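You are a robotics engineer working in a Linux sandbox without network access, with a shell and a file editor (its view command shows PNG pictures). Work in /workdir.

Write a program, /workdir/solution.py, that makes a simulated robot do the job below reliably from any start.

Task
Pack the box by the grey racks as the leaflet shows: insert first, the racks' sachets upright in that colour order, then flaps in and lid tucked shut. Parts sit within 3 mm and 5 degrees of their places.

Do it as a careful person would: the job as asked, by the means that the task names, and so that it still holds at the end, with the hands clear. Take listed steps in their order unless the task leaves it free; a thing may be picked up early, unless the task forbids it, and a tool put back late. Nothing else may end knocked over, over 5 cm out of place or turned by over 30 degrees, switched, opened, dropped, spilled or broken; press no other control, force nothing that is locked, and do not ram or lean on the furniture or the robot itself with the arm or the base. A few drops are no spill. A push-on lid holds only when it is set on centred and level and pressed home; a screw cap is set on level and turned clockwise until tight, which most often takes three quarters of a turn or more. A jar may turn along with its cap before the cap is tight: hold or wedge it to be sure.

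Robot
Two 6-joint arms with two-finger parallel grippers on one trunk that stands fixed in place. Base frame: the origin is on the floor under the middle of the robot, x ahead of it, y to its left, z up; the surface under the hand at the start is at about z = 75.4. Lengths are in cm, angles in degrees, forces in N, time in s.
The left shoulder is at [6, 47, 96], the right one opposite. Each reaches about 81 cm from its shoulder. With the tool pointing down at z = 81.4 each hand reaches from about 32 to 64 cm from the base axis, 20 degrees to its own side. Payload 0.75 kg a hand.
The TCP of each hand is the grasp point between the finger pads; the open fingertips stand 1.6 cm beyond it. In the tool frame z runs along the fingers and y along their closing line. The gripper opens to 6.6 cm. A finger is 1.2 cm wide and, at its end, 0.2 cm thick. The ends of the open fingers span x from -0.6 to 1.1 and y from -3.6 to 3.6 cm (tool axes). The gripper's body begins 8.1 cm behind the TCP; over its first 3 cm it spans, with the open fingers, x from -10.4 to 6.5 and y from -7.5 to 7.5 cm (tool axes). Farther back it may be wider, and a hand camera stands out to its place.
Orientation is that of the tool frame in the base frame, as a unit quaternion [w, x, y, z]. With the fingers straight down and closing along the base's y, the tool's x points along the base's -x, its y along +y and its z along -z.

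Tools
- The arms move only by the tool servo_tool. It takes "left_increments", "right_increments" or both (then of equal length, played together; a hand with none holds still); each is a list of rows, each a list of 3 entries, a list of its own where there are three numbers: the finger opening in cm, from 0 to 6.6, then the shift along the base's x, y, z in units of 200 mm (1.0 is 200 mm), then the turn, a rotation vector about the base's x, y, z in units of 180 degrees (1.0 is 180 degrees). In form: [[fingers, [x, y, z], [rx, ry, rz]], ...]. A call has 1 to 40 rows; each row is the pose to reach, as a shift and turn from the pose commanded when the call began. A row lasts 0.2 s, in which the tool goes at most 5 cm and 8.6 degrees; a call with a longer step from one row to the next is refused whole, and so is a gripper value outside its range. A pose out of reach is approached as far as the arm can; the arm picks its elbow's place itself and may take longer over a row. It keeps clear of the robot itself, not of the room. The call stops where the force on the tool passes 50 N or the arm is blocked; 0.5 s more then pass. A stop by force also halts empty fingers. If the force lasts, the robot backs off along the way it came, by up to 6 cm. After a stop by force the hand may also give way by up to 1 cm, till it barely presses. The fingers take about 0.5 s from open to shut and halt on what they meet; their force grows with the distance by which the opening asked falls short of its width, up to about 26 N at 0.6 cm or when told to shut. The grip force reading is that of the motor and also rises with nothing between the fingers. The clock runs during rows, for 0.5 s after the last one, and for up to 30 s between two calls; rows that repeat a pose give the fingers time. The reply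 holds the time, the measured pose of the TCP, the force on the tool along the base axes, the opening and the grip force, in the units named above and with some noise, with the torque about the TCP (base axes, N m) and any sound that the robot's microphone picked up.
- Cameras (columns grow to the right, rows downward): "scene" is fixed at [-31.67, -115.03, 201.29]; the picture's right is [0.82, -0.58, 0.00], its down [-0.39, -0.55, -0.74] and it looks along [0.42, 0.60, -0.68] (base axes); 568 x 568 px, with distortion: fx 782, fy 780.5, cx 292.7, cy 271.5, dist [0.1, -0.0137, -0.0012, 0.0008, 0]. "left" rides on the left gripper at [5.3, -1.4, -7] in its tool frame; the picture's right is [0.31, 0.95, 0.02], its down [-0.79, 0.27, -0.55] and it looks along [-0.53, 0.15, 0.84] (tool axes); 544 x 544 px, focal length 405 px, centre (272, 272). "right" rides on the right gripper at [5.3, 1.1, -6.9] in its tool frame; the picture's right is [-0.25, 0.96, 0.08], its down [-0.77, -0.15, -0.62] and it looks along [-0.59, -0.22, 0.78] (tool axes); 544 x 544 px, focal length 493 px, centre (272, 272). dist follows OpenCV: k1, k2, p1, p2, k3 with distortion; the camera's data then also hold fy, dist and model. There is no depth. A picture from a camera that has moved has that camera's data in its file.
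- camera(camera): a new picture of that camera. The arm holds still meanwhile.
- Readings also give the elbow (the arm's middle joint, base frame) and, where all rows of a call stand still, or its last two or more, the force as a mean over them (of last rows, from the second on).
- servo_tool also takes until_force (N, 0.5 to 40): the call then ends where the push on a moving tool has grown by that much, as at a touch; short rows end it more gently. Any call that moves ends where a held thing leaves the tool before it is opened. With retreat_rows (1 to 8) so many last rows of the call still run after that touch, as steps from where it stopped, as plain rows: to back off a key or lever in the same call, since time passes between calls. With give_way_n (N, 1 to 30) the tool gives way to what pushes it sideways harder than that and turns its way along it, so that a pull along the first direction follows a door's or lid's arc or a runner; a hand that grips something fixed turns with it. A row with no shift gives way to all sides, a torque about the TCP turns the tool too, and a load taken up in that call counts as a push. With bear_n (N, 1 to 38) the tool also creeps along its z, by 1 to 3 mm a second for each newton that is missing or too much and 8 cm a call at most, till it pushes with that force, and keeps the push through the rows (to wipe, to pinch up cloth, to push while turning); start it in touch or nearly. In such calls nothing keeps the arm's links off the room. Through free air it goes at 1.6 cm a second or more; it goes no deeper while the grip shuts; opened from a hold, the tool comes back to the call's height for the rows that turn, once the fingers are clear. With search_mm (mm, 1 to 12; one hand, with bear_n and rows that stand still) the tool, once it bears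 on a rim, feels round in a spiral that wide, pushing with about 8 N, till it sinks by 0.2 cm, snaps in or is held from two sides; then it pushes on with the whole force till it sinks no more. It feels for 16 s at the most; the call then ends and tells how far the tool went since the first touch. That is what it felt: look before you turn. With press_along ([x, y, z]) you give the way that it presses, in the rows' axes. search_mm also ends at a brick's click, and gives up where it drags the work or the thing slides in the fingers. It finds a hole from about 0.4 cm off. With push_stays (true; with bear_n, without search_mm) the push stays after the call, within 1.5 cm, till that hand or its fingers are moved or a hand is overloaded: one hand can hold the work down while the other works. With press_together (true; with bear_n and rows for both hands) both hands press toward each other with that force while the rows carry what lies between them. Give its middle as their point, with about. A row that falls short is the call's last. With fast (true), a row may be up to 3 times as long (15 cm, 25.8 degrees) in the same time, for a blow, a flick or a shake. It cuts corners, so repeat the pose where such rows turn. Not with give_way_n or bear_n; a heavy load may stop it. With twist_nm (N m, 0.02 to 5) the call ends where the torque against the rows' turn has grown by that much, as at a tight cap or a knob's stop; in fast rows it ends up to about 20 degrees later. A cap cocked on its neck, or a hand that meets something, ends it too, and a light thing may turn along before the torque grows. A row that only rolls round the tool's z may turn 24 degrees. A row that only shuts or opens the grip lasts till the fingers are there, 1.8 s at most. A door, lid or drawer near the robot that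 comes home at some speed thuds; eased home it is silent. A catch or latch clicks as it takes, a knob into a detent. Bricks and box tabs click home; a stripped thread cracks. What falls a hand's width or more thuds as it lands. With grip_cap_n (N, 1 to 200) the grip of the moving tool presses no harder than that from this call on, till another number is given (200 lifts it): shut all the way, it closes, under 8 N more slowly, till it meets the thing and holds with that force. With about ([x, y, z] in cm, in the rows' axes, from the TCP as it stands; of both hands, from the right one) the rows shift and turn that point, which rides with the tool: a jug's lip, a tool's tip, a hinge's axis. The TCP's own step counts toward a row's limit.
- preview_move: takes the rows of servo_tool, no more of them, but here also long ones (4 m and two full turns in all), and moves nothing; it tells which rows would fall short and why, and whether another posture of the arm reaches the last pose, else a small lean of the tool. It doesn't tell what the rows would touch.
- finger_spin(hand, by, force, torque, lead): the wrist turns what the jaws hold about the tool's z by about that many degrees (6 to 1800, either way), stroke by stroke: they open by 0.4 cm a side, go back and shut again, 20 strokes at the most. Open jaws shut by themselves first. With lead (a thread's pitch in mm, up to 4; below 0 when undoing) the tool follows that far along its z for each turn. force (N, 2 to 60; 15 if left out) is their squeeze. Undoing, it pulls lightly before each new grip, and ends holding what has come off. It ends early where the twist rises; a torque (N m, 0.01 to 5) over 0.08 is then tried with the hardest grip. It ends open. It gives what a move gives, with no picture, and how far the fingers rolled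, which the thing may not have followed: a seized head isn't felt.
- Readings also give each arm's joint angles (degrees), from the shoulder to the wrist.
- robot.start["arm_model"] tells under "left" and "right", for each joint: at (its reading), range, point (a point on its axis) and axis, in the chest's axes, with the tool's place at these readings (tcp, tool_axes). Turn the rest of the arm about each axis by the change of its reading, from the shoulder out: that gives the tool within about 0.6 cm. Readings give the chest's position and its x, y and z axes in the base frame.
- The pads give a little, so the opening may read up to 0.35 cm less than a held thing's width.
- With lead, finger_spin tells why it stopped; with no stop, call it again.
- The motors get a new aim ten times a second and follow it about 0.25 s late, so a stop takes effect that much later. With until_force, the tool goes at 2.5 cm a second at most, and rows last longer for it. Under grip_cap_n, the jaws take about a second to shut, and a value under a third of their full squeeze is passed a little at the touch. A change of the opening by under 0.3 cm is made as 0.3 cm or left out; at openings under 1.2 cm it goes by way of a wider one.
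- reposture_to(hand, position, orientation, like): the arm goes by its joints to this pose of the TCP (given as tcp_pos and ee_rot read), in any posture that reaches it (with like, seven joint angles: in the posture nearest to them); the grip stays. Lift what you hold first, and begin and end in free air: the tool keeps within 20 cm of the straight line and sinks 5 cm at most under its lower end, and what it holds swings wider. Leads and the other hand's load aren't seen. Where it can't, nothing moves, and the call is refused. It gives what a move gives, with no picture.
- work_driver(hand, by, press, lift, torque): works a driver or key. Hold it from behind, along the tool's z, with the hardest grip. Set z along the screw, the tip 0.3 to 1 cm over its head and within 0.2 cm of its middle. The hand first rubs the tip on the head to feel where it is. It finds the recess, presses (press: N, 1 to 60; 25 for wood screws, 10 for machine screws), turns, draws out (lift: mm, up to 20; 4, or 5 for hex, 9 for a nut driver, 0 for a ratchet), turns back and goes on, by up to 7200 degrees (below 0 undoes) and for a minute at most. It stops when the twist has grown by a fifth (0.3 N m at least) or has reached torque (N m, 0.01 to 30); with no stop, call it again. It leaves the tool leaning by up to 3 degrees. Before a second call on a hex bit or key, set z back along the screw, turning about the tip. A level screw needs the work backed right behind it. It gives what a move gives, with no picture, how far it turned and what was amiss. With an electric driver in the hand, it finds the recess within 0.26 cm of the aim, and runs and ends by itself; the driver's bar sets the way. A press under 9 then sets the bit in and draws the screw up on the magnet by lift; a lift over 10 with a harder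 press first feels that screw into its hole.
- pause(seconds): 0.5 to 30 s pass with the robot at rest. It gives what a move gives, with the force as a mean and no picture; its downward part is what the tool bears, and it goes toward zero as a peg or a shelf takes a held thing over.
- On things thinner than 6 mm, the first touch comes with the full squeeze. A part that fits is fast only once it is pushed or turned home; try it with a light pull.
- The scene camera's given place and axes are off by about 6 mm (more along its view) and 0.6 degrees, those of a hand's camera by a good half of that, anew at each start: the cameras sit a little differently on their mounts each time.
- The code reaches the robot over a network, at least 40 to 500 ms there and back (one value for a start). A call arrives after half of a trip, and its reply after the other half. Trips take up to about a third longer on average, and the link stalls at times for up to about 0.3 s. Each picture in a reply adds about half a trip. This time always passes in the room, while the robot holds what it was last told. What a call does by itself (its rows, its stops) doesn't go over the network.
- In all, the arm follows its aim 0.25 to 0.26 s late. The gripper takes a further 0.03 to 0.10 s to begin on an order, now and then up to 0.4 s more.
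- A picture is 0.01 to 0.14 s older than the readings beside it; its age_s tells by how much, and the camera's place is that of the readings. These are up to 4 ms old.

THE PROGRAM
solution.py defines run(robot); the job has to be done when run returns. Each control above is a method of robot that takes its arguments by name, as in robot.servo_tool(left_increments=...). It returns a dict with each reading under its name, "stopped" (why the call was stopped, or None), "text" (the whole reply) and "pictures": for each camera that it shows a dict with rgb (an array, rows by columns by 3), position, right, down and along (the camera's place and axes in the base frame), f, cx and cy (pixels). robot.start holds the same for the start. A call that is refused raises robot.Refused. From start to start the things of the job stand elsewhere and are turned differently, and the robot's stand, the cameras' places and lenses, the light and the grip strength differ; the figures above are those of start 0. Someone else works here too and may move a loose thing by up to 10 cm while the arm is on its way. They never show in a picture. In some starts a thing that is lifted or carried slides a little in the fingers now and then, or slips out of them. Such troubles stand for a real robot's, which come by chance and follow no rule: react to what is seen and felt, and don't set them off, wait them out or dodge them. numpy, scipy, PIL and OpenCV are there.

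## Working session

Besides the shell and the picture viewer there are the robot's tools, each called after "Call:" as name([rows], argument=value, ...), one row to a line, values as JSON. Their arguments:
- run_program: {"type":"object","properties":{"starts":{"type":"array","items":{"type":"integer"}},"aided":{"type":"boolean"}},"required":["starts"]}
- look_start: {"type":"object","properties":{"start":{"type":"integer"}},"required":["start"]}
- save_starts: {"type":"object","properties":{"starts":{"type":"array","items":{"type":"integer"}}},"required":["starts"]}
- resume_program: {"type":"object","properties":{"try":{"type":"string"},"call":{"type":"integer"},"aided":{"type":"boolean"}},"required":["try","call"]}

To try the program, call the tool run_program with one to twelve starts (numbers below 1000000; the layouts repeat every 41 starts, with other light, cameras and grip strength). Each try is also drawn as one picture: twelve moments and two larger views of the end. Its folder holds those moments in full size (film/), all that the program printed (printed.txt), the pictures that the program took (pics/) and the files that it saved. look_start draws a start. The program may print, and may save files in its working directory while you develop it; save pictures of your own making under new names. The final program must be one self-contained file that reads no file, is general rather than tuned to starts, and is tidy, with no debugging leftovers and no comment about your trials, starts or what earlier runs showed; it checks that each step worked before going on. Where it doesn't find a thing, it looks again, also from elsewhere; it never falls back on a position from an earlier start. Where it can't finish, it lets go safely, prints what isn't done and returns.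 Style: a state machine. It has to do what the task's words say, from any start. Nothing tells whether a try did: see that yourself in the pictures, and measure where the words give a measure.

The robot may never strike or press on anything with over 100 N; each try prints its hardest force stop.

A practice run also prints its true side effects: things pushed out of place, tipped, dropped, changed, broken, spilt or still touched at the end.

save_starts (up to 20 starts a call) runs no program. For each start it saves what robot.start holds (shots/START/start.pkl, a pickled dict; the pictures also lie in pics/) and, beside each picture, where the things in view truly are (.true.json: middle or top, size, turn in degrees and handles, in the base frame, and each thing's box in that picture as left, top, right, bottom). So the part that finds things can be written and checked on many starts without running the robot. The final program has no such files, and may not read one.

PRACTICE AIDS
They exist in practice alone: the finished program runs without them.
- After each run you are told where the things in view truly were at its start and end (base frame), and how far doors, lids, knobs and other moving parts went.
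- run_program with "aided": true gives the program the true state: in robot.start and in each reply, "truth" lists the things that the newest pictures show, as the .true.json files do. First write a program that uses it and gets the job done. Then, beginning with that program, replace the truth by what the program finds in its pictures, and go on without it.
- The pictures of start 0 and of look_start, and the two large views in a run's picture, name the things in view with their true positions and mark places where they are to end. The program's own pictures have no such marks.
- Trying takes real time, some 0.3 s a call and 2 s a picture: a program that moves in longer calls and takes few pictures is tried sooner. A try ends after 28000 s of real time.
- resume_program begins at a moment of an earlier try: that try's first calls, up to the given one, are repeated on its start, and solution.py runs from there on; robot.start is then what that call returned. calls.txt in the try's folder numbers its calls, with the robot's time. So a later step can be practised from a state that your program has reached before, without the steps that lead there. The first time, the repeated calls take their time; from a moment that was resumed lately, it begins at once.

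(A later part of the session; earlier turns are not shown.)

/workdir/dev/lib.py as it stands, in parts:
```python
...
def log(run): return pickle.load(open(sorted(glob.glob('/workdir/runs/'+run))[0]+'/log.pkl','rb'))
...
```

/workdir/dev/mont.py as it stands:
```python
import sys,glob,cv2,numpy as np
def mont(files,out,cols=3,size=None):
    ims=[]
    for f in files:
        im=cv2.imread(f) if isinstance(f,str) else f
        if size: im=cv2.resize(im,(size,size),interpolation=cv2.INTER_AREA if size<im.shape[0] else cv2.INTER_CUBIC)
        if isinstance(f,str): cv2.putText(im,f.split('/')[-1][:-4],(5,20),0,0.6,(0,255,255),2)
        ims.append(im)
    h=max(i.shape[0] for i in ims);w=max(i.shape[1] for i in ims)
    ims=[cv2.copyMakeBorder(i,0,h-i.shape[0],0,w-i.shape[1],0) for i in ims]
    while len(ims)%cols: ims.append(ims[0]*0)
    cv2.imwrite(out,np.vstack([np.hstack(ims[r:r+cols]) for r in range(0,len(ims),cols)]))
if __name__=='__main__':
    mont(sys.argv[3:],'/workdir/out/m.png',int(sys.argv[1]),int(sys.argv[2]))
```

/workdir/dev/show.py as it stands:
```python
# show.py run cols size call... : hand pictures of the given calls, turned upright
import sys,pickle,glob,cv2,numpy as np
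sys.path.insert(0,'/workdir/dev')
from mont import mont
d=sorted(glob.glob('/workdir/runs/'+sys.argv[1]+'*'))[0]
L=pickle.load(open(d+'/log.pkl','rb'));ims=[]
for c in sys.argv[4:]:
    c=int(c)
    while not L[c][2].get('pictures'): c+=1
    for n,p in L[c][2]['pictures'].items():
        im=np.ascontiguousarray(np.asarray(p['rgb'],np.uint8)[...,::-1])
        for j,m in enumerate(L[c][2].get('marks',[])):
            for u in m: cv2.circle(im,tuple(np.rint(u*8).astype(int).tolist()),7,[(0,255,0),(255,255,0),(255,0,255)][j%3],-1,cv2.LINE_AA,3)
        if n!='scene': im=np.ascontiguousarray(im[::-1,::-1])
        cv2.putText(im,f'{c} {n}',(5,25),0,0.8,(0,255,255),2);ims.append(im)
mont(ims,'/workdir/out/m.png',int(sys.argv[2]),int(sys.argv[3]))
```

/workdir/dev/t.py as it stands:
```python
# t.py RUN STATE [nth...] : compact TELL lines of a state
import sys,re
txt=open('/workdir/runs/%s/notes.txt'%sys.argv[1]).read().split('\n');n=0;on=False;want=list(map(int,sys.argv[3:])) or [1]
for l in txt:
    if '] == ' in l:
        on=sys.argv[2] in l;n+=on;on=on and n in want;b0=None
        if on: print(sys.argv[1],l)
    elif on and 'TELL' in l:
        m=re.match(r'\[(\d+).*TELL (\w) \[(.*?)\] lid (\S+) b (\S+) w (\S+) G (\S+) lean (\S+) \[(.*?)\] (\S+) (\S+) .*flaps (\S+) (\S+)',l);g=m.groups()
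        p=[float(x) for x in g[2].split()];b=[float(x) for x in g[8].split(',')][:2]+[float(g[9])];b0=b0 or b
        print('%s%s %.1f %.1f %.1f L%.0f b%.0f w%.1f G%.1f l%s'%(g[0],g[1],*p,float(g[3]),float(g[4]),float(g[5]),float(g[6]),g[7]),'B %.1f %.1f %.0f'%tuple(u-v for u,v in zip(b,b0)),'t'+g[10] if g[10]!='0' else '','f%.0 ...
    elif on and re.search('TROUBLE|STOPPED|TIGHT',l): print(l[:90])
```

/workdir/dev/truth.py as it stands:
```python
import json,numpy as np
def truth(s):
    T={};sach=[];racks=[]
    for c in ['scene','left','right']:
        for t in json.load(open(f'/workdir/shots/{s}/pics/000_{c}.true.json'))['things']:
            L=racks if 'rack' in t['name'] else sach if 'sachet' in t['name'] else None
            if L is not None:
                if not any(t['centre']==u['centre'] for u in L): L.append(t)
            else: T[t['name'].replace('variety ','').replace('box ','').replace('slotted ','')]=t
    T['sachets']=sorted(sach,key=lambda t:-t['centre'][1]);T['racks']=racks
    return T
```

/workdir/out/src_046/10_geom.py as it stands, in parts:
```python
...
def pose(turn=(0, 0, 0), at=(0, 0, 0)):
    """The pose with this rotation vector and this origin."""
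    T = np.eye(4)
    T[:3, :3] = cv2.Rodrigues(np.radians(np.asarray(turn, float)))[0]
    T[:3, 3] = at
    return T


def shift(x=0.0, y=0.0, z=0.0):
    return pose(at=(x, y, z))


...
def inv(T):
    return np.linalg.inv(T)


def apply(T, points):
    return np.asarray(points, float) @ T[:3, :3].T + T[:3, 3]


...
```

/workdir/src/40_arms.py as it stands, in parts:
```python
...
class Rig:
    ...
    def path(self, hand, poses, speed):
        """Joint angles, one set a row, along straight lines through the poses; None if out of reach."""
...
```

Call:
run_program(starts=[41,45,46,49,53,74,75,80], aided=true)

```text
start 41: the program ran to its end; ended at 290 s after 115 calls; force stops 0; side effects: none; picture: runs/051_start41/film.png
truly, at the start (base frame, cm): variety box middle [42.1, -5.0, 78.7], turned -96.0 degrees; slotted insert middle [48.4, 19.1, 76.7], turned 73.0 degrees; orange sachet middle [34.6, 16.8, 79.1]; orange sachet middle [32.5, -28.4, 79.1]; lemon sachet middle [35.6, 19.8, 79.1]; lemon sachet middle [31.4, -31.3, 79.1]; apple sachet middle [34.8, -22.6, 79.1]; apple sachet middle [33.7, -25.5, 79.1]; berry sachet middle [37.6, 25.7, 79.1]; berry sachet middle [35.9, -19.7, 79.1]; grape sachet middle [33.6, 13.9, 79.1]; grape sachet middle [37.5, 22.4, 79.1]; variety box left dust flap middle [43.1, 2.5, 83.1], turned to 118.0 degrees (shut 0.0, open 150.0); variety box tuck flap middle [51.3, -6.0, 92.4], turned to 62.0 degrees (shut 10.0, open 80.0); variety box lid middle [49.4, -5.8, 86.8], turned to 115.0 degrees (shut 0.0, open 115.0); variety box right dust flap middle [41.5, -12.5, 83.1], turned to 118.0 degrees (shut 0.0, open 150.0)
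truly, at the end (base frame, cm): variety box middle [34.3, 1.9, 78.7], turned -89.0 degrees; slotted insert middle [48.4, 19.1, 76.7], turned 73.0 degrees; orange sachet middle [34.6, 16.8, 79.1]; orange sachet middle [32.5, -28.4, 79.1]; lemon sachet middle [35.6, 19.8, 79.1]; lemon sachet middle [31.4, -31.3, 79.1]; apple sachet middle [34.8, -22.6, 79.1]; apple sachet middle [33.7, -25.5, 79.1]; berry sachet middle [37.6, 25.7, 79.1]; berry sachet middle [35.9, -19.7, 79.1]; grape sachet middle [33.6, 13.9, 79.1]; grape sachet middle [37.5, 22.4, 79.1]; leaflet middle [48.4, -34.2, 89.1], turned -90.0 degrees; sachet rack middle [33.7, -25.5, 76.8], turned -111.0 degrees; sachet rack middle [35.6, 19.8, 76.8], turned -109.0 degrees; variety box left dust flap middle [34.5, 7.7, 82.0], turned to 0.9 degrees (shut 0.0, open 150.0)
truly, parts that move: variety box left dust flap turns from 0 (shut) to 150 (open) degrees: 118 at the start, -0 to 118 on the way, 0.9 at the end; variety box tuck flap turns from 10 (shut) to 80 (open) degrees: 62 at the start, -2.4 to 64.6 on the way, 10 at the end; variety box lid turns from 0 (shut) to 115 (open) degrees: 115 at the start, -0 to 115.1 on the way, -0 at the end; variety box right dust flap turns from 0 (shut) to 150 (open) degrees: 118 at the start, -0 to 118 on the way, 0.9 at the end
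The box is packed and shut.

start 45: the program ran to its end; ended at 289 s after 140 calls; force stops 0; side effects: none; picture: runs/051_start45/film.png
truly, at the start (base frame, cm): variety box middle [51.4, 3.2, 77.8], turned -66.0 degrees; slotted insert middle [61.7, 22.5, 75.9], turned -82.0 degrees; orange sachet middle [45.3, 19.4, 78.3]; orange sachet middle [46.3, -14.4, 78.3]; lemon sachet middle [49.4, 27.4, 78.3]; lemon sachet middle [48.7, -19.9, 78.3]; apple sachet middle [44.0, 16.7, 78.3]; apple sachet middle [49.9, -22.6, 78.3]; berry sachet middle [46.7, 22.0, 78.3]; berry sachet middle [45.1, -11.6, 78.3]; grape sachet middle [47.8, 24.9, 78.3]; grape sachet middle [47.5, -17.1, 78.3]; sachet rack middle [47.5, -17.1, 76.0], turned -67.0 degrees; variety box right dust flap middle [54.6, -3.4, 82.1], turned to 118.0 degrees (shut 0.0, open 150.0); leaflet middle [64.4, -28.2, 88.4], turned -81.0 degrees; variety box left dust flap middle [48.6, 10.0, 82.1], turned to 118.0 degrees (shut 0.0, open 150.0)
truly, at the end (base frame, cm): variety box middle [47.9, 3.9, 77.8], turned -80.0 degrees; slotted insert middle [61.7, 22.5, 75.9], turned -82.0 degrees; orange sachet middle [45.3, 19.4, 78.3]; orange sachet middle [46.3, -14.4, 78.3]; lemon sachet middle [49.4, 27.4, 78.3]; lemon sachet middle [48.7, -19.9, 78.3]; apple sachet middle [44.0, 16.7, 78.3]; apple sachet middle [49.9, -22.6, 78.3]; berry sachet middle [46.7, 22.0, 78.3]; berry sachet middle [45.1, -11.6, 78.3]; grape sachet middle [47.8, 24.9, 78.3]; grape sachet middle [47.5, -17.1, 78.3]; sachet rack middle [46.7, 22.0, 76.0], turned -117.0 degrees; sachet rack middle [47.5, -17.1, 76.0], turned -67.0 degrees; variety box tuck flap middle [43.2, 3.0, 80.2],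 turned to 10.0 degrees (shut 10.0, open 80.0); variety box lid middle [48.0, 3.9, 81.1], turned to -0.0 degrees (shut 0.0, open 115.0)
truly, parts that move: variety box right dust flap turns from 0 (shut) to 150 (open) degrees: 118 at the start, -0 to 118 on the way, 0.9 at the end; variety box left dust flap turns from 0 (shut) to 150 (open) degrees: 118 at the start, -0 to 118 on the way, 2.4 at the end; variety box tuck flap turns from 10 (shut) to 80 (open) degrees: 62 at the start, -2.7 to 68.1 on the way, 10 at the end; variety box lid turns from 0 (shut) to 115 (open) degrees: 115 at the start, -0 to 115.1 on the way, -0 at the end
check_lid: two views of the lid disagree
check_lid: two views of the lid disagree
The box is packed and shut.

start 46: the program ran to its end; ended at 356 s after 146 calls; force stops 0; side effects: none; picture: runs/051_start46/film.png
truly, at the start (base frame, cm): variety box middle [39.1, 8.9, 78.4], turned -103.0 degrees; slotted insert middle [49.8, 29.7, 76.5], turned -96.0 degrees; orange sachet middle [36.3, -18.8, 78.8]; orange sachet middle [38.7, -7.2, 78.8]; lemon sachet middle [38.0, -13.2, 78.8]; lemon sachet middle [38.2, 26.6, 78.8]; apple sachet middle [37.5, 35.4, 78.8]; apple sachet middle [36.6, -15.8, 78.8]; berry sachet middle [38.7, 32.5, 78.8]; berry sachet middle [37.6, 23.5, 78.8]; grape sachet middle [38.0, 29.5, 78.8]; grape sachet middle [38.0, -10.1, 78.8]; variety box right dust flap middle [37.7, 1.8, 82.6], turned to 118.0 degrees (shut 0.0, open 150.0); variety box tuck flap middle [47.7, 6.9, 91.4], turned to 62.0 degrees (shut 10.0, open 80.0); variety box lid middle [45.9, 7.3, 86.1], turned to 115.0 degrees (shut 0.0, open 115.0); sachet rack middle [38.0, 29.5, 76.6], turned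 -85.0 degrees
truly, at the end (base frame, cm): variety box middle [38.5, 4.9, 78.4], turned -60.0 degrees; slotted insert middle [49.8, 29.7, 76.5], turned -96.0 degrees; orange sachet middle [36.3, -18.8, 78.8]; orange sachet middle [38.7, -7.2, 78.8]; lemon sachet middle [38.0, -13.2, 78.8]; lemon sachet middle [38.2, 26.6, 78.8]; apple sachet middle [37.5, 35.4, 78.8]; apple sachet middle [36.6, -15.8, 78.8]; berry sachet middle [38.7, 32.5, 78.8]; berry sachet middle [37.6, 23.5, 78.8]; grape sachet middle [38.0, 29.5, 78.8]; grape sachet middle [38.0, -10.1, 78.8]; sachet rack middle [38.0, 29.5, 76.6], turned -85.0 degrees; sachet rack middle [37.3, -13.0, 76.6], turned -103.0 degrees; leaflet middle [54.7, -22.7, 91.0], turned -82.0 degrees; variety box tuck flap middle [34.4, 2.6, 80.7], turned to 10.0 degrees (shut 10.0, open 80.0)
truly, parts that move: variety box right dust flap turns from 0 (shut) to 150 (open) degrees: 118 at the start, -0 to 118 on the way, 0.9 at the end; variety box tuck flap turns from 10 (shut) to 80 (open) degrees: 62 at the start, -11.2 to 62.6 on the way, 10 at the end; variety box lid turns from 0 (shut) to 115 (open) degrees: 115 at the start, -0 to 115.4 on the way, -0 at the end; variety box left dust flap turns from 0 (shut) to 150 (open) degrees: 118 at the start, -0 to 118 on the way, 0.9 at the end
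The box is packed and shut.

start 49: the program ran to its end; ended at 228 s after 109 calls; force stops 0; side effects: none; picture: runs/051_start49/film.png
truly, at the start (base frame, cm): variety box middle [43.2, -3.2, 78.6], turned -101.0 degrees; slotted insert middle [49.3, 19.0, 76.6], turned -92.0 degrees; orange sachet middle [37.4, 15.5, 79.1]; orange sachet middle [36.3, 18.7, 79.1]; lemon sachet middle [34.5, -18.6, 79.1]; lemon sachet middle [36.6, 12.5, 79.1]; apple sachet middle [37.9, 24.9, 79.1]; apple sachet middle [34.7, -24.8, 79.1]; berry sachet middle [36.0, 22.0, 79.1]; berry sachet middle [34.6, -21.7, 79.1]; grape sachet middle [34.8, -27.9, 79.1]; grape sachet middle [34.9, -31.1, 79.1]; variety box right dust flap middle [42.0, -10.8, 83.0], turned to 118.0 degrees (shut 0.0, open 150.0); variety box tuck flap middle [52.4, -5.0, 92.3], turned to 62.0 degrees (shut 10.0, open 80.0); variety box lid middle [50.5, -4.6, 86.8], turned to 115.0 degrees (shut 0.0, open 115.0); sachet rack middle [34.7, -24.8, 76.7], turned -88.0 degrees
truly, at the end (base frame, cm): variety box middle [39.8, -0.3, 78.6], turned -85.0 degrees; slotted insert middle [49.3, 19.0, 76.6], turned -92.0 degrees; orange sachet middle [37.4, 15.5, 79.1]; orange sachet middle [36.3, 18.7, 79.1]; lemon sachet middle [34.5, -18.6, 79.1]; lemon sachet middle [36.6, 12.5, 79.1]; apple sachet middle [37.9, 24.9, 79.1]; apple sachet middle [34.7, -24.8, 79.1]; berry sachet middle [36.0, 22.0, 79.1]; berry sachet middle [34.6, -21.7, 79.1]; grape sachet middle [34.8, -27.9, 79.1]; grape sachet middle [34.9, -31.1, 79.1]; sachet rack middle [34.7, -24.8, 76.7], turned -88.0 degrees; leaflet middle [51.6, -34.9, 90.6], turned -92.0 degrees; sachet rack middle [36.7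, 18.7, 76.7], turned -97.0 degrees; variety box left dust flap middle [39.6, 5.5, 81.9], turned to 1.0 degrees (shut 0.0, open 150.0)
truly, parts that move: variety box right dust flap turns from 0 (shut) to 150 (open) degrees: 118 at the start, -0 to 118 on the way, 1 at the end; variety box tuck flap turns from 10 (shut) to 80 (open) degrees: 62 at the start, -4.4 to 62 on the way, 9.7 at the end; variety box lid turns from 0 (shut) to 115 (open) degrees: 115 at the start, 0.3 to 115.1 on the way, 0.3 at the end; variety box left dust flap turns from 0 (shut) to 150 (open) degrees: 118 at the start, -0 to 118 on the way, 1 at the end
The box is packed and shut.

start 53: the program ran to its end; ended at 390 s after 190 calls; force stops 0; side effects: none; picture: runs/051_start53/film.png
truly, at the start (base frame, cm): variety box middle [50.3, 9.6, 78.5], turned -97.0 degrees; slotted insert middle [55.7, 30.1, 76.6], turned -70.0 degrees; orange sachet middle [40.4, 30.7, 78.9]; orange sachet middle [44.3, -12.6, 78.9]; lemon sachet middle [43.6, -3.3, 78.9]; lemon sachet middle [39.9, 27.7, 78.9]; apple sachet middle [41.6, 36.5, 78.9]; apple sachet middle [45.8, -0.7, 78.9]; berry sachet middle [45.2, -6.6, 78.9]; berry sachet middle [44.4, -9.6, 78.9]; grape sachet middle [42.2, 39.4, 78.9]; grape sachet middle [41.0, 33.6, 78.9]; sachet rack middle [45.2, -6.6, 76.7], turned -99.0 degrees; variety box right dust flap middle [49.7, 2.4, 82.7], turned to 118.0 degrees (shut 0.0, open 150.0); leaflet middle [59.5, -18.7, 89.0], turned -89.0 degrees; variety box left dust flap middle [51.4, 16.8, 82.7], turned to 118.0 degrees (shut 0.0, open 150.0)
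truly, at the end (base frame, cm): variety box middle [39.2, 8.4, 78.5], turned -76.0 degrees; slotted insert middle [55.7, 30.1, 76.6], turned -70.0 degrees; orange sachet middle [40.4, 30.7, 78.9]; orange sachet middle [44.3, -12.6, 78.9]; lemon sachet middle [43.6, -3.3, 78.9]; lemon sachet middle [39.9, 27.7, 78.9]; apple sachet middle [41.6, 36.5, 78.9]; apple sachet middle [45.8, -0.7, 78.9]; berry sachet middle [45.2, -6.6, 78.9]; berry sachet middle [44.4, -9.6, 78.9]; grape sachet middle [42.2, 39.4, 78.9]; grape sachet middle [41.0, 33.6, 78.9]; variety box right dust flap middle [40.9, 3.0, 81.8], turned to 7.1 degrees (shut 0.0, open 150.0); variety box tuck flap middle [34.3, 7.1, 84.8], turned to 62.2 degrees (shut 10.0, open 80.0); variety box lid middle [39.6, 8.4, 83.4], turned to 19.7 degrees (shut 0.0, open 115.0); sachet rack middle [45.2, -6.6, 76.7], turned -99.0 degrees
truly, parts that move: variety box right dust flap turns from 0 (shut) to 150 (open) degrees: 118 at the start, -0 to 118 on the way, 7.1 at the end; variety box left dust flap turns from 0 (shut) to 150 (open) degrees: 118 at the start, -0 to 118 on the way, 7.1 at the end; variety box tuck flap turns from 10 (shut) to 80 (open) degrees: 62 at the start, 27 to 75.5 on the way, 62.2 at the end; variety box lid turns from 0 (shut) to 115 (open) degrees: 115 at the start, 1.5 to 115.2 on the way, 19.7 at the end
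survey: the right rack can't be found
giving up in tuck_lid

start 74: the program ran to its end; ended at 256 s after 116 calls; force stops 0; side effects: none; picture: runs/051_start74/film.png
truly, at the start (base frame, cm): variety box middle [49.7, 11.3, 78.7], turned -78.0 degrees; slotted insert middle [53.8, 31.4, 76.8], turned -86.0 degrees; orange sachet middle [38.2, 34.2, 79.2]; orange sachet middle [38.5, -12.3, 79.2]; lemon sachet middle [38.9, 28.2, 79.2]; lemon sachet middle [38.0, -18.4, 79.2]; apple sachet middle [38.5, 37.3, 79.2]; apple sachet middle [38.9, -6.2, 79.2]; berry sachet middle [38.6, 31.2, 79.2]; berry sachet middle [39.7, -9.3, 79.2]; grape sachet middle [40.2, 25.3, 79.2]; grape sachet middle [38.2, -15.3, 79.2]; sachet rack middle [38.5, -12.3, 76.9], turned -94.0 degrees; leaflet middle [57.0, -19.8, 91.3], turned -90.0 degrees; variety box right dust flap middle [51.4, 4.1, 83.1], turned to 118.0 degrees (shut 0.0, open 150.0); variety box left dust flap middle [48.4, 18.7, 83.1], turned to 118.0 degrees (shut 0.0, open 150.0)
truly, at the end (base frame, cm): variety box middle [43.2, 5.8, 78.7], turned -39.0 degrees; slotted insert middle [53.8, 31.4, 76.8], turned -86.0 degrees; orange sachet middle [38.2, 34.2, 79.2]; orange sachet middle [38.5, -12.3, 79.2]; lemon sachet middle [38.9, 28.2, 79.2]; lemon sachet middle [38.0, -18.4, 79.2]; apple sachet middle [38.5, 37.3, 79.2]; apple sachet middle [38.9, -6.2, 79.2]; berry sachet middle [38.6, 31.2, 79.2]; berry sachet middle [39.7, -9.3, 79.2]; grape sachet middle [40.2, 25.3, 79.2]; grape sachet middle [38.2, -15.3, 79.2]; variety box tuck flap middle [42.8, 5.5, 91.3], turned to 60.2 degrees (shut 10.0, open 80.0); variety box right dust flap middle [47.9, 2.4, 82.7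], turned to 33.8 degrees (shut 0.0, open 150.0); leaflet middle [57.0, -19.8, 91.3], turned -90.0 degrees; variety box lid middle [44.9, 7.9, 86.6], turned to 61.7 degrees (shut 0.0, open 115.0)
truly, parts that move: variety box right dust flap turns from 0 (shut) to 150 (open) degrees: 118 at the start, -0 to 118 on the way, 33.8 at the end; variety box left dust flap turns from 0 (shut) to 150 (open) degrees: 118 at the start, -0 to 118 on the way, 7.9 at the end; variety box tuck flap turns from 10 (shut) to 80 (open) degrees: 62 at the start, 60.2 to 62 on the way, 60.2 at the end; variety box lid turns from 0 (shut) to 115 (open) degrees: 115 at the start, 44.2 to 115.1 on the way, 61.7 at the end
check_lid: the box has moved
check_lid: the lid can't be made out
check_lid: the lid can't be made out
check_lid: the lid can't be made out
giving up in recover

start 75: the program ran to its end; ended at 348 s after 156 calls; force stops 0; side effects: none; picture: runs/051_start75/film.png
truly, at the start (base frame, cm): variety box middle [43.5, -2.7, 78.8], turned -86.0 degrees; slotted insert middle [47.8, 19.9, 76.9], turned -78.0 degrees; orange sachet middle [31.9, -20.9, 79.3]; orange sachet middle [31.6, -14.9, 79.3]; lemon sachet middle [31.4, 8.0, 79.3]; lemon sachet middle [31.2, 11.0, 79.3]; apple sachet middle [31.0, 14.0, 79.3]; apple sachet middle [32.0, -23.9, 79.3]; berry sachet middle [30.9, 17.0, 79.3]; berry sachet middle [32.3, -17.9, 79.3]; grape sachet middle [31.5, 5.0, 79.3]; grape sachet middle [32.4, -11.9, 79.3]; variety box left dust flap middle [43.2, 4.6, 83.1], turned to 118.0 degrees (shut 0.0, open 150.0); sachet rack middle [31.2, 11.0, 77.0], turned -87.0 degrees; variety box tuck flap middle [52.4, -2.1, 92.1], turned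 to 62.0 degrees (shut 10.0, open 80.0); variety box lid middle [50.6, -2.2, 86.7], turned to 115.0 degrees (shut 0.0, open 115.0)
truly, at the end (base frame, cm): variety box middle [40.8, -1.9, 78.8], turned -86.0 degrees; slotted insert middle [47.8, 19.9, 76.9], turned -78.0 degrees; orange sachet middle [31.9, -20.9, 79.3]; orange sachet middle [31.6, -14.9, 79.3]; lemon sachet middle [31.3, 8.0, 79.3]; lemon sachet middle [31.2, 11.0, 79.3]; apple sachet middle [31.0, 14.0, 79.3]; apple sachet middle [32.0, -23.9, 79.3]; berry sachet middle [30.9, 17.0, 79.3]; berry sachet middle [32.3, -17.9, 79.3]; grape sachet middle [31.5, 5.0, 79.3]; grape sachet middle [32.4, -11.9, 79.3]; variety box right dust flap middle [41.4, -7.5, 82.2], turned to 8.2 degrees (shut 0.0, open 150.0); variety box tuck flap middle [35.9, -2.3, 85.8], turned to 63.8 degrees (shut 10.0, open 80.0); variety box lid middle [41.2, -1.9, 84.1], turned to 22.8 degrees (shut 0.0, open 115.0); sachet rack middle [31.8, -17.9, 77.0], turned -87.0 degrees
truly, parts that move: variety box left dust flap turns from 0 (shut) to 150 (open) degrees: 118 at the start, -0 to 118 on the way, 8.2 at the end; variety box tuck flap turns from 10 (shut) to 80 (open) degrees: 62 at the start, 12 to 69.8 on the way, 63.8 at the end; variety box lid turns from 0 (shut) to 115 (open) degrees: 115 at the start, 2.7 to 115.1 on the way, 22.8 at the end; variety box right dust flap turns from 0 (shut) to 150 (open) degrees: 118 at the start, -0 to 118 on the way, 8.2 at the end
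giving up in tuck_lid

start 80: the program ran to its end; ended at 283 s after 122 calls; force stops 0; side effects: none; picture: runs/051_start80/film.png
truly, at the start (base frame, cm): variety box middle [43.9, 11.0, 77.4], turned -92.0 degrees; slotted insert middle [50.3, 31.1, 75.4], turned -80.0 degrees; orange sachet middle [37.5, 26.4, 77.9]; orange sachet middle [35.5, -10.9, 77.9]; lemon sachet middle [36.6, 29.6, 77.9]; lemon sachet middle [35.9, -7.7, 77.9]; apple sachet middle [36.1, 32.7, 77.9]; apple sachet middle [36.7, -1.4, 77.9]; berry sachet middle [38.5, 23.4, 77.9]; berry sachet middle [34.2, 35.6, 77.9]; grape sachet middle [35.2, -14.0, 77.9]; grape sachet middle [36.3, -4.5, 77.9]; variety box right dust flap middle [43.9, 3.3, 82.0], turned to 118.0 degrees (shut 0.0, open 150.0); variety box tuck flap middle [53.4, 10.8, 91.5], turned to 62.0 degrees (shut 10.0, open 80.0); sachet rack middle [35.9, -7.7, 75.5], turned -97.0 degrees; variety box lid middle [51.5, 10.8, 85.8], turned to 115.0 degrees (shut 0.0, open 115.0)
truly, at the end (base frame, cm): variety box middle [38.6, 9.7, 77.4], turned -62.0 degrees; slotted insert middle [50.3, 31.1, 75.4], turned -80.0 degrees; orange sachet middle [37.5, 26.4, 77.9]; orange sachet middle [35.5, -10.9, 77.9]; lemon sachet middle [36.6, 29.6, 77.9]; lemon sachet middle [35.9, -7.7, 77.9]; apple sachet middle [36.1, 32.7, 77.9]; apple sachet middle [36.7, -1.4, 77.9]; berry sachet middle [38.5, 23.4, 77.9]; berry sachet middle [34.2, 35.6, 77.9]; grape sachet middle [35.2, -14.0, 77.9]; grape sachet middle [36.3, -4.5, 77.9]; sachet rack middle [36.6, 29.6, 75.5], turned -81.0 degrees; sachet rack middle [35.9, -7.7, 75.5], turned -97.0 degrees; leaflet middle [53.5, -20.8, 89.6],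 turned -89.0 degrees; variety box left dust flap middle [36.2, 15.1, 80.9], turned to 0.9 degrees (shut 0.0, open 150.0)
truly, parts that move: variety box right dust flap turns from 0 (shut) to 150 (open) degrees: 118 at the start, -0 to 118 on the way, 0.9 at the end; variety box tuck flap turns from 10 (shut) to 80 (open) degrees: 62 at the start, -2.9 to 71.3 on the way, 9.9 at the end; variety box lid turns from 0 (shut) to 115 (open) degrees: 115 at the start, -0 to 115.3 on the way, -0 at the end; variety box left dust flap turns from 0 (shut) to 150 (open) degrees: 118 at the start, -0 to 118 on the way, 0.9 at the end
The box is packed and shut.
```

```bash
cd /workdir && for s in 41 45 46 49 80; do python3 dev/t.py 051_start$s tuck_lid 1 2 | awk 'NR%13<11&&NR%13>0' | cut -c1-70; done; for s in 53 75; do python3 dev/t.py 051_start$s tuck_lid 1 2 3| awk 'NR%13<9&&NR%13>0'; done; python3 dev/t.py 051_start74 lower_lid; grep UNDER runs/051*/notes.txt | sed -E 's/runs.051_start//; s/.notes.txt//; s/UNDER \[[^]]*\]//' | cut -c1-130
```

```text
051_start41 [82 211s] == tuck_lid
88l 5.8 -0.7 5.1 L26 b35 w0.0 G0.0 l0 B 0.0 0.0 0  
89r -7.7 -0.3 8.4 L15 b35 w4.8 G0.1 l6 B 0.0 0.0 0  
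91r -7.0 -0.3 7.7 L11 b35 w4.8 G0.0 l6 B 0.0 0.0 0  
92r -5.3 -0.1 7.4 L15 b86 w4.5 G1.1 l12 B 0.3 0.1 -1  
94r -4.7 -0.1 7.3 L13 b102 w4.5 G1.1 l8 B 0.3 0.1 0  
95r -4.7 -0.1 7.0 L9 b102 w4.5 G1.1 l8 B 0.3 0.1 0  
96r -4.8 -0.2 6.9 L8 b101 w4.5 G1.6 l8 B 0.4 0.2 -1  
97r -4.9 -0.1 6.9 L5 b94 w4.5 G0.2 l4 B 0.1 -0.1 0  
98r -5.2 -0.1 6.8 L4 b93 w4.5 G0.2 l3 B 0.0 -0.1 0  
051_start45 [96 205s] == tuck_lid
102l 5.6 -2.5 5.8 L31 b36 w0.1 G0.1 l0 B 0.0 0.0 0  
103r -8.9 -2.1 8.9 L16 b36 w4.6 G0.2 l6 B 0.0 0.0 0  
106r -7.0 -1.8 8.2 L15 b36 w4.6 G0.1 l6 B 0.0 0.0 0  
107r -5.9 -1.9 7.1 L12 b78 w4.6 G0.4 l12 B 0.3 0.1 1 t2 
109r -5.3 -2.0 7.4 L13 b97 w4.6 G0.4 l8 B 0.4 0.1 1 t1 
110r -5.1 -2.0 7.1 L9 b103 w4.6 G0.9 l8 B 0.4 0.2 1 t1 
111r -5.1 -2.0 6.9 L8 b102 w4.6 G1.6 l8 B 0.4 0.2 1 t1 
112r -5.6 -2.2 7.0 L5 b94 w4.6 G0.5 l4 B 0.3 0.1 1  
113r -5.9 -2.2 7.2 L5 b94 w4.6 G0.1 l3 B 0.3 0.0 1  
051_start46 [88 220s] == tuck_lid
94l 6.2 -3.6 5.3 L32 b39 w0.0 G10.5 l0 B 0.0 0.0 0  
95r -6.8 -2.6 8.6 L18 b39 w4.6 G0.1 l6 B 0.0 0.0 0  
98r -6.3 -2.1 8.0 L14 b39 w4.6 G0.0 l6 B 0.0 0.0 0  
99r -4.8 -2.0 7.2 L15 b80 w4.7 G1.7 l12 B 0.2 0.2 -1 t1 
101r -4.0 -2.1 7.5 L19 b102 w4.7 G2.0 l8 B 0.1 0.0 0 t1 
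102r -3.9 -2.1 7.2 L15 b111 w4.7 G0.5 l8 B 0.2 0.0 0 t2 
103r -3.9 -2.1 6.8 L10 b111 w4.7 G2.0 l8 B 0.2 0.0 0 t2 
104r -4.1 -2.2 7.2 L13 b107 w4.7 G1.6 l5 B -0.2 -0.3 0  
105r -4.2 -2.2 7.3 L13 b104 w4.8 G3.0 l4 B -0.4 -0.6 0  
118l 6.3 -3.5 5.3 L31 b39 w0.0 G16.8 l0 B 0.0 0.0 0  
119r -7.1 -2.9 8.6 L17 b39 w4.6 G0.1 l6 B 0.0 -0.1 0  
122r -6.2 -2.1 8.0 L15 b39 w4.6 G0.1 l6 B 0.0 -0.1 0  
123r -4.8 -2.2 7.2 L16 b79 w4.7 G1.8 l12 B 0.2 0.1 0 t1 
125r -4.2 -2.2 7.7 L20 b95 w4.7 G2.2 l8 B 0.2 0.0 0 t1 
126r -3.8 -2.2 7.4 L18 b108 w4.7 G1.2 l8 B 0.2 0.0 0 t1 
127r -4.0 -2.2 7.0 L12 b110 w4.7 G1.9 l8 B 0.2 0.0 0 t1 
128r -4.2 -2.2 7.3 L13 b105 w4.7 G2.2 l5 B -0.2 -0.3 1  
129r -4.4 -2.3 7.0 L8 b95 w4.7 G2.2 l4 B -0.4 -0.5 0  
130r -7.0 -2.2 12.9 L8 b95 w4.6 G0.1 l6 B -0.3 -0.5 1  
051_start49 [84 177s] == tuck_lid
90l 6.2 0.5 5.2 L26 b38 w0.0 G0.0 l0 B 0.0 0.0 0  
91r -7.5 1.4 8.3 L14 b38 w4.5 G0.0 l6 B 0.0 0.0 0  
93r -6.5 1.3 7.8 L12 b38 w4.5 G0.1 l6 B 0.0 0.0 0  
94r -5.3 1.4 7.3 L15 b73 w4.5 G0.1 l12 B 0.3 0.3 -1  
96r -4.3 1.4 7.3 L14 b102 w4.5 G1.3 l8 B 0.4 0.0 2  
97r -4.3 1.4 7.0 L11 b103 w4.5 G1.3 l8 B 0.4 0.0 2  
98r -4.3 1.4 6.9 L10 b104 w4.6 G2.1 l8 B 0.6 0.1 1  
99r -4.6 1.5 6.9 L8 b95 w4.5 G1.0 l5 B 0.3 -0.3 1  
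100r -4.7 1.5 6.5 L2 b92 w4.5 G0.1 l3 B -0.1 -0.5 2  
051_start80 [88 208s] == tuck_lid
94l 5.9 -2.7 5.1 L21 b39 w0.0 G0.0 l-0 B 0.0 0.0 0  
95r -7.1 -2.6 8.8 L16 b39 w4.5 G0.1 l6 B -0.1 0.0 0  
98r -6.7 -1.9 8.0 L12 b39 w4.5 G0.0 l6 B 0.0 0.0 0  
99r -5.3 -2.0 7.7 L15 b81 w4.5 G0.9 l12 B 0.4 0.3 0  
101r -4.9 -2.1 7.6 L13 b94 w4.5 G0.7 l8 B 0.4 0.4 -1  
102r -4.6 -2.1 7.3 L11 b103 w4.5 G0.6 l8 B 0.4 0.4 -1  
103r -4.7 -2.1 7.0 L8 b101 w4.6 G1.9 l8 B 0.4 0.4 -1  
104r -4.9 -2.0 7.2 L7 b95 w4.6 G2.2 l4 B 0.0 -0.1 -1  
105r -4.9 -2.0 7.2 L7 b95 w4.6 G1.3 l4 B -0.3 -0.5 -1  
051_start53 [115 231s] == tuck_lid
121l 6.2 -3.3 5.2 L28 b39 w0.0 G0.1 l0 B 0.0 0.0 0  
122r -7.4 -2.9 8.2 L14 b39 w4.5 G0.0 l6 B -0.1 0.0 0  
126r -6.5 -2.3 7.6 L12 b39 w4.5 G0.2 l6 B -0.1 0.0 0  
127r -5.4 -2.3 7.0 L13 b72 w4.5 G0.2 l11 B 0.3 0.3 -1 t1 
129r -5.2 -2.3 7.3 L13 b72 w4.6 G0.7 l8 B 0.4 0.6 -1 t4 
130r -5.0 -2.3 7.0 L10 b71 w4.6 G1.5 l8 B 0.4 0.7 -1 t6 
131r -5.2 -2.3 6.8 L9 b69 w4.7 G3.2 l9 B 0.5 0.8 -1 t7 
146l 6.2 -3.4 5.4 L27 b37 w0.0 G0.1 l0 B 0.0 0.0 0  
147r -7.3 -2.8 8.3 L15 b37 w4.5 G0.1 l6 B 0.0 0.0 0  
151r -6.8 -2.3 7.7 L12 b37 w4.5 G0.1 l6 B 0.0 0.0 0  
152r -5.5 -2.3 7.0 L11 b62 w4.5 G0.9 l12 B 0.3 0.3 -1 t2 
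154r -5.3 -2.3 7.3 L11 b60 w4.6 G2.1 l8 B 0.5 0.6 -1 t6 
155r -5.4 -2.2 6.8 L7 b56 w4.7 G4.3 l8 B 0.7 0.7 0 t8 
156r -5.4 -2.2 6.7 L6 b54 w4.7 G5.7 l8 B 0.7 0.7 -1 t8 
157r -5.8 -2.3 7.0 L8 b41 w4.9 G8.6 l5 B 0.5 0.5 0 t5 
172r -7.5 -2.9 8.2 L15 b40 w4.5 G0.2 l6 B 0.0 0.0 0  
176r -6.4 -2.5 7.6 L13 b40 w4.5 G0.2 l6 B 0.0 0.0 0  
177r -5.3 -2.5 7.1 L13 b73 w4.5 G0.6 l12 B 0.3 0.3 -1 t1 
179r -5.2 -2.5 7.3 L12 b72 w4.5 G1.3 l8 B 0.6 0.6 -1 t4 
180r -5.1 -2.5 7.1 L11 b70 w4.5 G1.5 l8 B 0.6 0.7 -1 t5 
181r -5.0 -2.5 6.8 L9 b71 w4.6 G4.1 l9 B 0.6 0.7 -1 t6 
182r -5.0 -2.7 6.6 L2 b38 w4.5 G0.0 l4 B 0.2 0.2 0  
183r -5.0 -2.8 6.5 L2 b38 w4.5 G0.0 l3 B 0.1 0.2 0  
051_start75 [82 188s] == tuck_lid
88l 6.0 0.5 5.5 L32 b38 w0.0 G0.0 l-0 B 0.0 0.0 0  
89r -7.8 1.8 8.7 L15 b38 w4.6 G0.0 l6 B 0.0 0.0 0  
93r -6.2 1.8 8.1 L13 b38 w4.6 G0.0 l6 B 0.0 0.0 0  
94r -5.2 1.8 7.5 L14 b73 w4.6 G2.3 l12 B 0.2 0.2 -1 t1 
96r -5.0 1.8 7.5 L13 b70 w4.7 G2.8 l9 B 0.4 0.5 -1 t4 
97r -5.0 1.8 7.4 L10 b68 w4.7 G4.6 l8 B 0.5 0.7 -1 t6 
98r -5.0 1.8 7.1 L9 b66 w4.8 G5.2 l9 B 0.5 0.7 -1 t6 
113l 5.9 0.8 5.5 L29 b35 w0.0 G23.0 l-0 B 0.0 0.0 0  
114r -7.8 1.8 8.9 L16 b35 w4.6 G0.1 l6 B 0.0 0.0 0  
117r -6.3 1.8 8.3 L14 b35 w4.6 G0.0 l6 B -0.1 0.0 0  
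118r -5.0 2.1 7.5 L14 b83 w4.6 G0.6 l12 B 0.0 0.0 0  
120r -4.8 2.1 7.8 L15 b83 w4.6 G0.2 l8 B 0.3 0.2 0 t2 
121r -4.7 2.1 7.6 L13 b84 w4.6 G1.0 l8 B 0.4 0.4 0 t3 
122r -4.7 2.2 7.3 L10 b88 w4.6 G0.1 l8 B 0.6 0.2 1  
123r -5.0 2.1 7.2 L3 b35 w4.6 G0.2 l4 B 0.3 -0.2 2  
138r -8.1 1.6 8.5 L14 b36 w4.5 G0.1 l6 B 0.0 0.0 0 t2 
142r -6.4 1.7 8.5 L17 b36 w4.5 G0.0 l6 B 0.0 0.0 -1 t2 
143r -5.5 1.6 7.6 L14 b64 w4.5 G1.0 l11 B 0.1 0.2 -2  
145r -5.2 1.6 7.8 L13 b66 w4.6 G1.5 l8 B 0.4 0.5 -2 t4 
146r -5.1 1.6 7.5 L11 b65 w4.6 G2.9 l8 B 0.5 0.7 -2 t6 
147r -5.2 1.7 7.2 L8 b62 w4.6 G3.8 l9 B 0.6 0.7 -2 t6 
148r -5.7 1.7 7.4 L9 b47 w4.9 G9.4 l6 B 0.4 0.5 -1 t4 
149r -6.1 1.7 7.5 L9 b33 w5.1 G12.0 l4 B 0.3 0.3 -1 t1 
051_start74 [68 140s] == lower_lid
72r -3.0 -5.9 6.9 L115 b38 w0.0 G0.1 l-121 B 0.0 0.0 0  f42,5
73l 0.5 6.2 8.4 L84 b38 w6.6 G0.1 l28 B -1.2 -0.9 6  f42,3
74l 0.5 6.2 6.8 L80 b38 w6.6 G0.0 l28 B -1.2 -1.0 6  f-0,3
75l 0.5 6.2 6.8 L72 b38 w5.9 G0.0 l34 B -1.2 -1.1 5  f-0,2
76l 0.7 6.2 6.8 L65 b38 w5.0 G0.0 l37 B -1.2 -1.1 5  f-0,2
77l 0.8 6.3 6.7 L60 b38 w4.0 G0.1 l37 B -1.2 -1.1 5  f-0,3
78l 0.8 6.3 6.7 L60 b38 w4.0 G0.1 l37 B -1.2 -1.3 5  f-0,2
79r -4.0 -2.4 10.4 L44 b40 w0.0 G0.1 l-146 B 1.1 -0.3 25 t16 f-0,18
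80l 2.3 10.4 7.9 L62 b40 w4.1 G0.0 l40 B 0.7 -0.2 25  f8,34
81l 5.1 16.7 14.1 L62 b40 w4.1 G0.0 l6 B 0.7 -0.2 25  f8,34
82r -4.3 -2.7 7.6 L62 b40 w0.0 G0.0 l-146 B 0.7 -0.2 25  f8,34
83r -3.9 -2.6 13.6 L62 b40 w0.0 G0.0 l-146 B 0.7 -0.2 25  f8,34
41:[90 233s]    [-0.67  0.25 -0.11  0.    0.   -0.27] far [-8.63 -0.58  0.07] angle [-0.02 15.57 -0.  ]
45:[104 223s]    [0.06 0.06 0.03 0.   0.   0.88] far [-9.17 -1.56  0.12] angle [ 0.32 15.63  0.04]
46:[96 241s]    [-0.94  0.38 -0.12  0.    0.   -1.87] far [-7.74 -2.26  0.11] angle [ 0.45 18.12  0.07]
46:[120 296s]    [-0.91  0.31 -0.07  0.    0.   -2.11] far [-8.   -2.36  0.09] angle [ 0.2  16.58  0.03]
49:[92 196s]    [-0.42  0.16 -0.04  0.    0.    2.13] far [-8.99  1.56  0.12] angle [-0.26 13.77 -0.03]
53:[123 250s]    [-0.79  0.16 -0.05  0.    0.   -0.88] far [-8.24 -2.53  0.13] angle [ 0.27 14.35  0.03]
53:[148 303s]    [-0.73  0.13 -0.06  0.    0.   -1.13] far [-8.16 -2.46  0.14] angle [ 0.29 15.41  0.04]
53:[173 357s]    [-0.52  0.14 -0.06  0.    0.   -0.94] far [-8.35 -2.45  0.16] angle [ 0.27 14.53  0.03]
75:[90 207s]    [-0.39  0.2  -0.02  0.    0.    0.24] far [-8.66  1.57  0.07] angle [-0.31 15.27 -0.04]
75:[115 262s]    [-0.31  0.16 -0.04  0.    0.   -0.56] far [-8.68  1.63  0.07] angle [-0.24 16.41 -0.03]
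75:[139 314s]    [-0.25  0.23  0.14  0.    0.   -0.25] far [-8.8   1.54  0.09] angle [-0.25 13.02 -0.03]
80:[96 229s]    [-1.22  0.24  0.04  0.    0.   -2.09] far [-8.77 -2.63  0.15] angle [ 0.33 15.72  0.05]
```

```bash
cd /workdir && python3 - <<'E'
import sys;sys.path.insert(0,'dev')
from lib import *
for s,cs in((53,(126,127,129,131)),(75,(93,94,96,98))):
    L=log(f'051_start{s}')
    for c in cs:
        T={t['name']:t for t in L[c][2]['truth']};b=T['variety box'];k=b['size'][0]/14
        if c==cs[0]: B=pose((0,0,b['yaw']+90),b['centre'])@shift(z=-3.3*k);print(b)
        print(s,c,b['tilt'],[(n[12:],apply(inv(B),t['centre'])/k) for n,t in T.items() if n.startswith('variety')])
E
python3 dev/show.py 051_start53 3 400 123 128 153; cp out/m.png out/m1.png; python3 dev/show.py 051_start75 3 400 90 95 144; python3 -c "
import cv2,numpy as np;cv2.imwrite('/workdir/out/m.png',np.vstack([cv2.imread('/workdir/out/m1.png'),cv2.imread('/workdir/out/m.png')]))"
```

```text
{'name': 'variety box', 'centre': [40.9, 9.5, 78.5], 'size': [13.6, 10.1, 6.4], 'yaw': -70.0, 'tilt': 0, 'foot_top_z': [75.3, 81.6]}
53 126 0 [('', array([0. , 0. , 3.3])), ('tuck flap', array([-5.57,  0.05,  8.34])), ('lid', array([0.23, 0.03, 7.73])), ('right dust flap', array([ 0.24, -5.67,  6.59])), ('left dust flap', array([0.32, 5.69, 6.59]))]
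53 127 1 [('', array([0.49, 0.15, 3.4 ])), ('tuck flap', array([-4.62,  0.26,  8.34])), ('lid', array([0.72, 0.18, 7.93])), ('right dust flap', array([ 0.73, -5.52,  6.7 ])), ('left dust flap', array([0.85, 5.94, 6.7 ]))]
53 129 4 [('', array([0.69, 0.4 , 3.61])), ('tuck flap', array([-4.09,  0.5 ,  8.76])), ('lid', array([1.25, 0.42, 8.14])), ('right dust flap', array([ 1.12, -5.34,  7.01])), ('left dust flap', array([1.34, 6.09, 7.01]))]
53 131 7 [('', array([0.86, 0.56, 3.81])), ('tuck flap', array([-3.92,  0.66,  8.55])), ('lid', array([1.42, 0.58, 7.93])), ('right dust flap', array([ 1.39, -5.22,  7.11])), ('left dust flap', array([1.6 , 6.21, 7.11]))]
{'name': 'variety box', 'centre': [42.4, -0.7, 78.8], 'size': [13.6, 10.1, 6.4], 'yaw': -82.0, 'tilt': 0, 'foot_top_z': [75.6, 82.0]}
75 93 0 [('', array([0. , 0. , 3.3])), ('tuck flap', array([-5.62, -0.04,  8.65])), ('lid', array([ 0.2 , -0.03,  7.93])), ('left dust flap', array([0.28, 5.68, 6.7 ])), ('right dust flap', array([ 0.23, -5.75,  6.7 ]))]
75 94 1 [('', array([0.23, 0.18, 3.4 ])), ('tuck flap', array([-4.85,  0.27,  8.55])), ('lid', array([0.55, 0.23, 8.04])), ('left dust flap', array([0.63, 5.94, 6.8 ])), ('right dust flap', array([ 0.46, -5.57,  6.8 ]))]
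75 96 4 [('', array([0.48, 0.45, 3.71])), ('tuck flap', array([-4.4 ,  0.51,  8.96])), ('lid', array([0.99, 0.38, 8.24])), ('left dust flap', array([1.08, 6.19, 7.01])), ('right dust flap', array([ 0.81, -5.31,  7.01]))]
75 98 6 [('', array([0.61, 0.64, 3.92])), ('tuck flap', array([-4.27,  0.7 ,  8.65])), ('lid', array([1.24, 0.66, 8.04])), ('left dust flap', array([1.41, 6.35, 7.21])), ('right dust flap', array([ 1.15, -5.15,  7.21]))]
```

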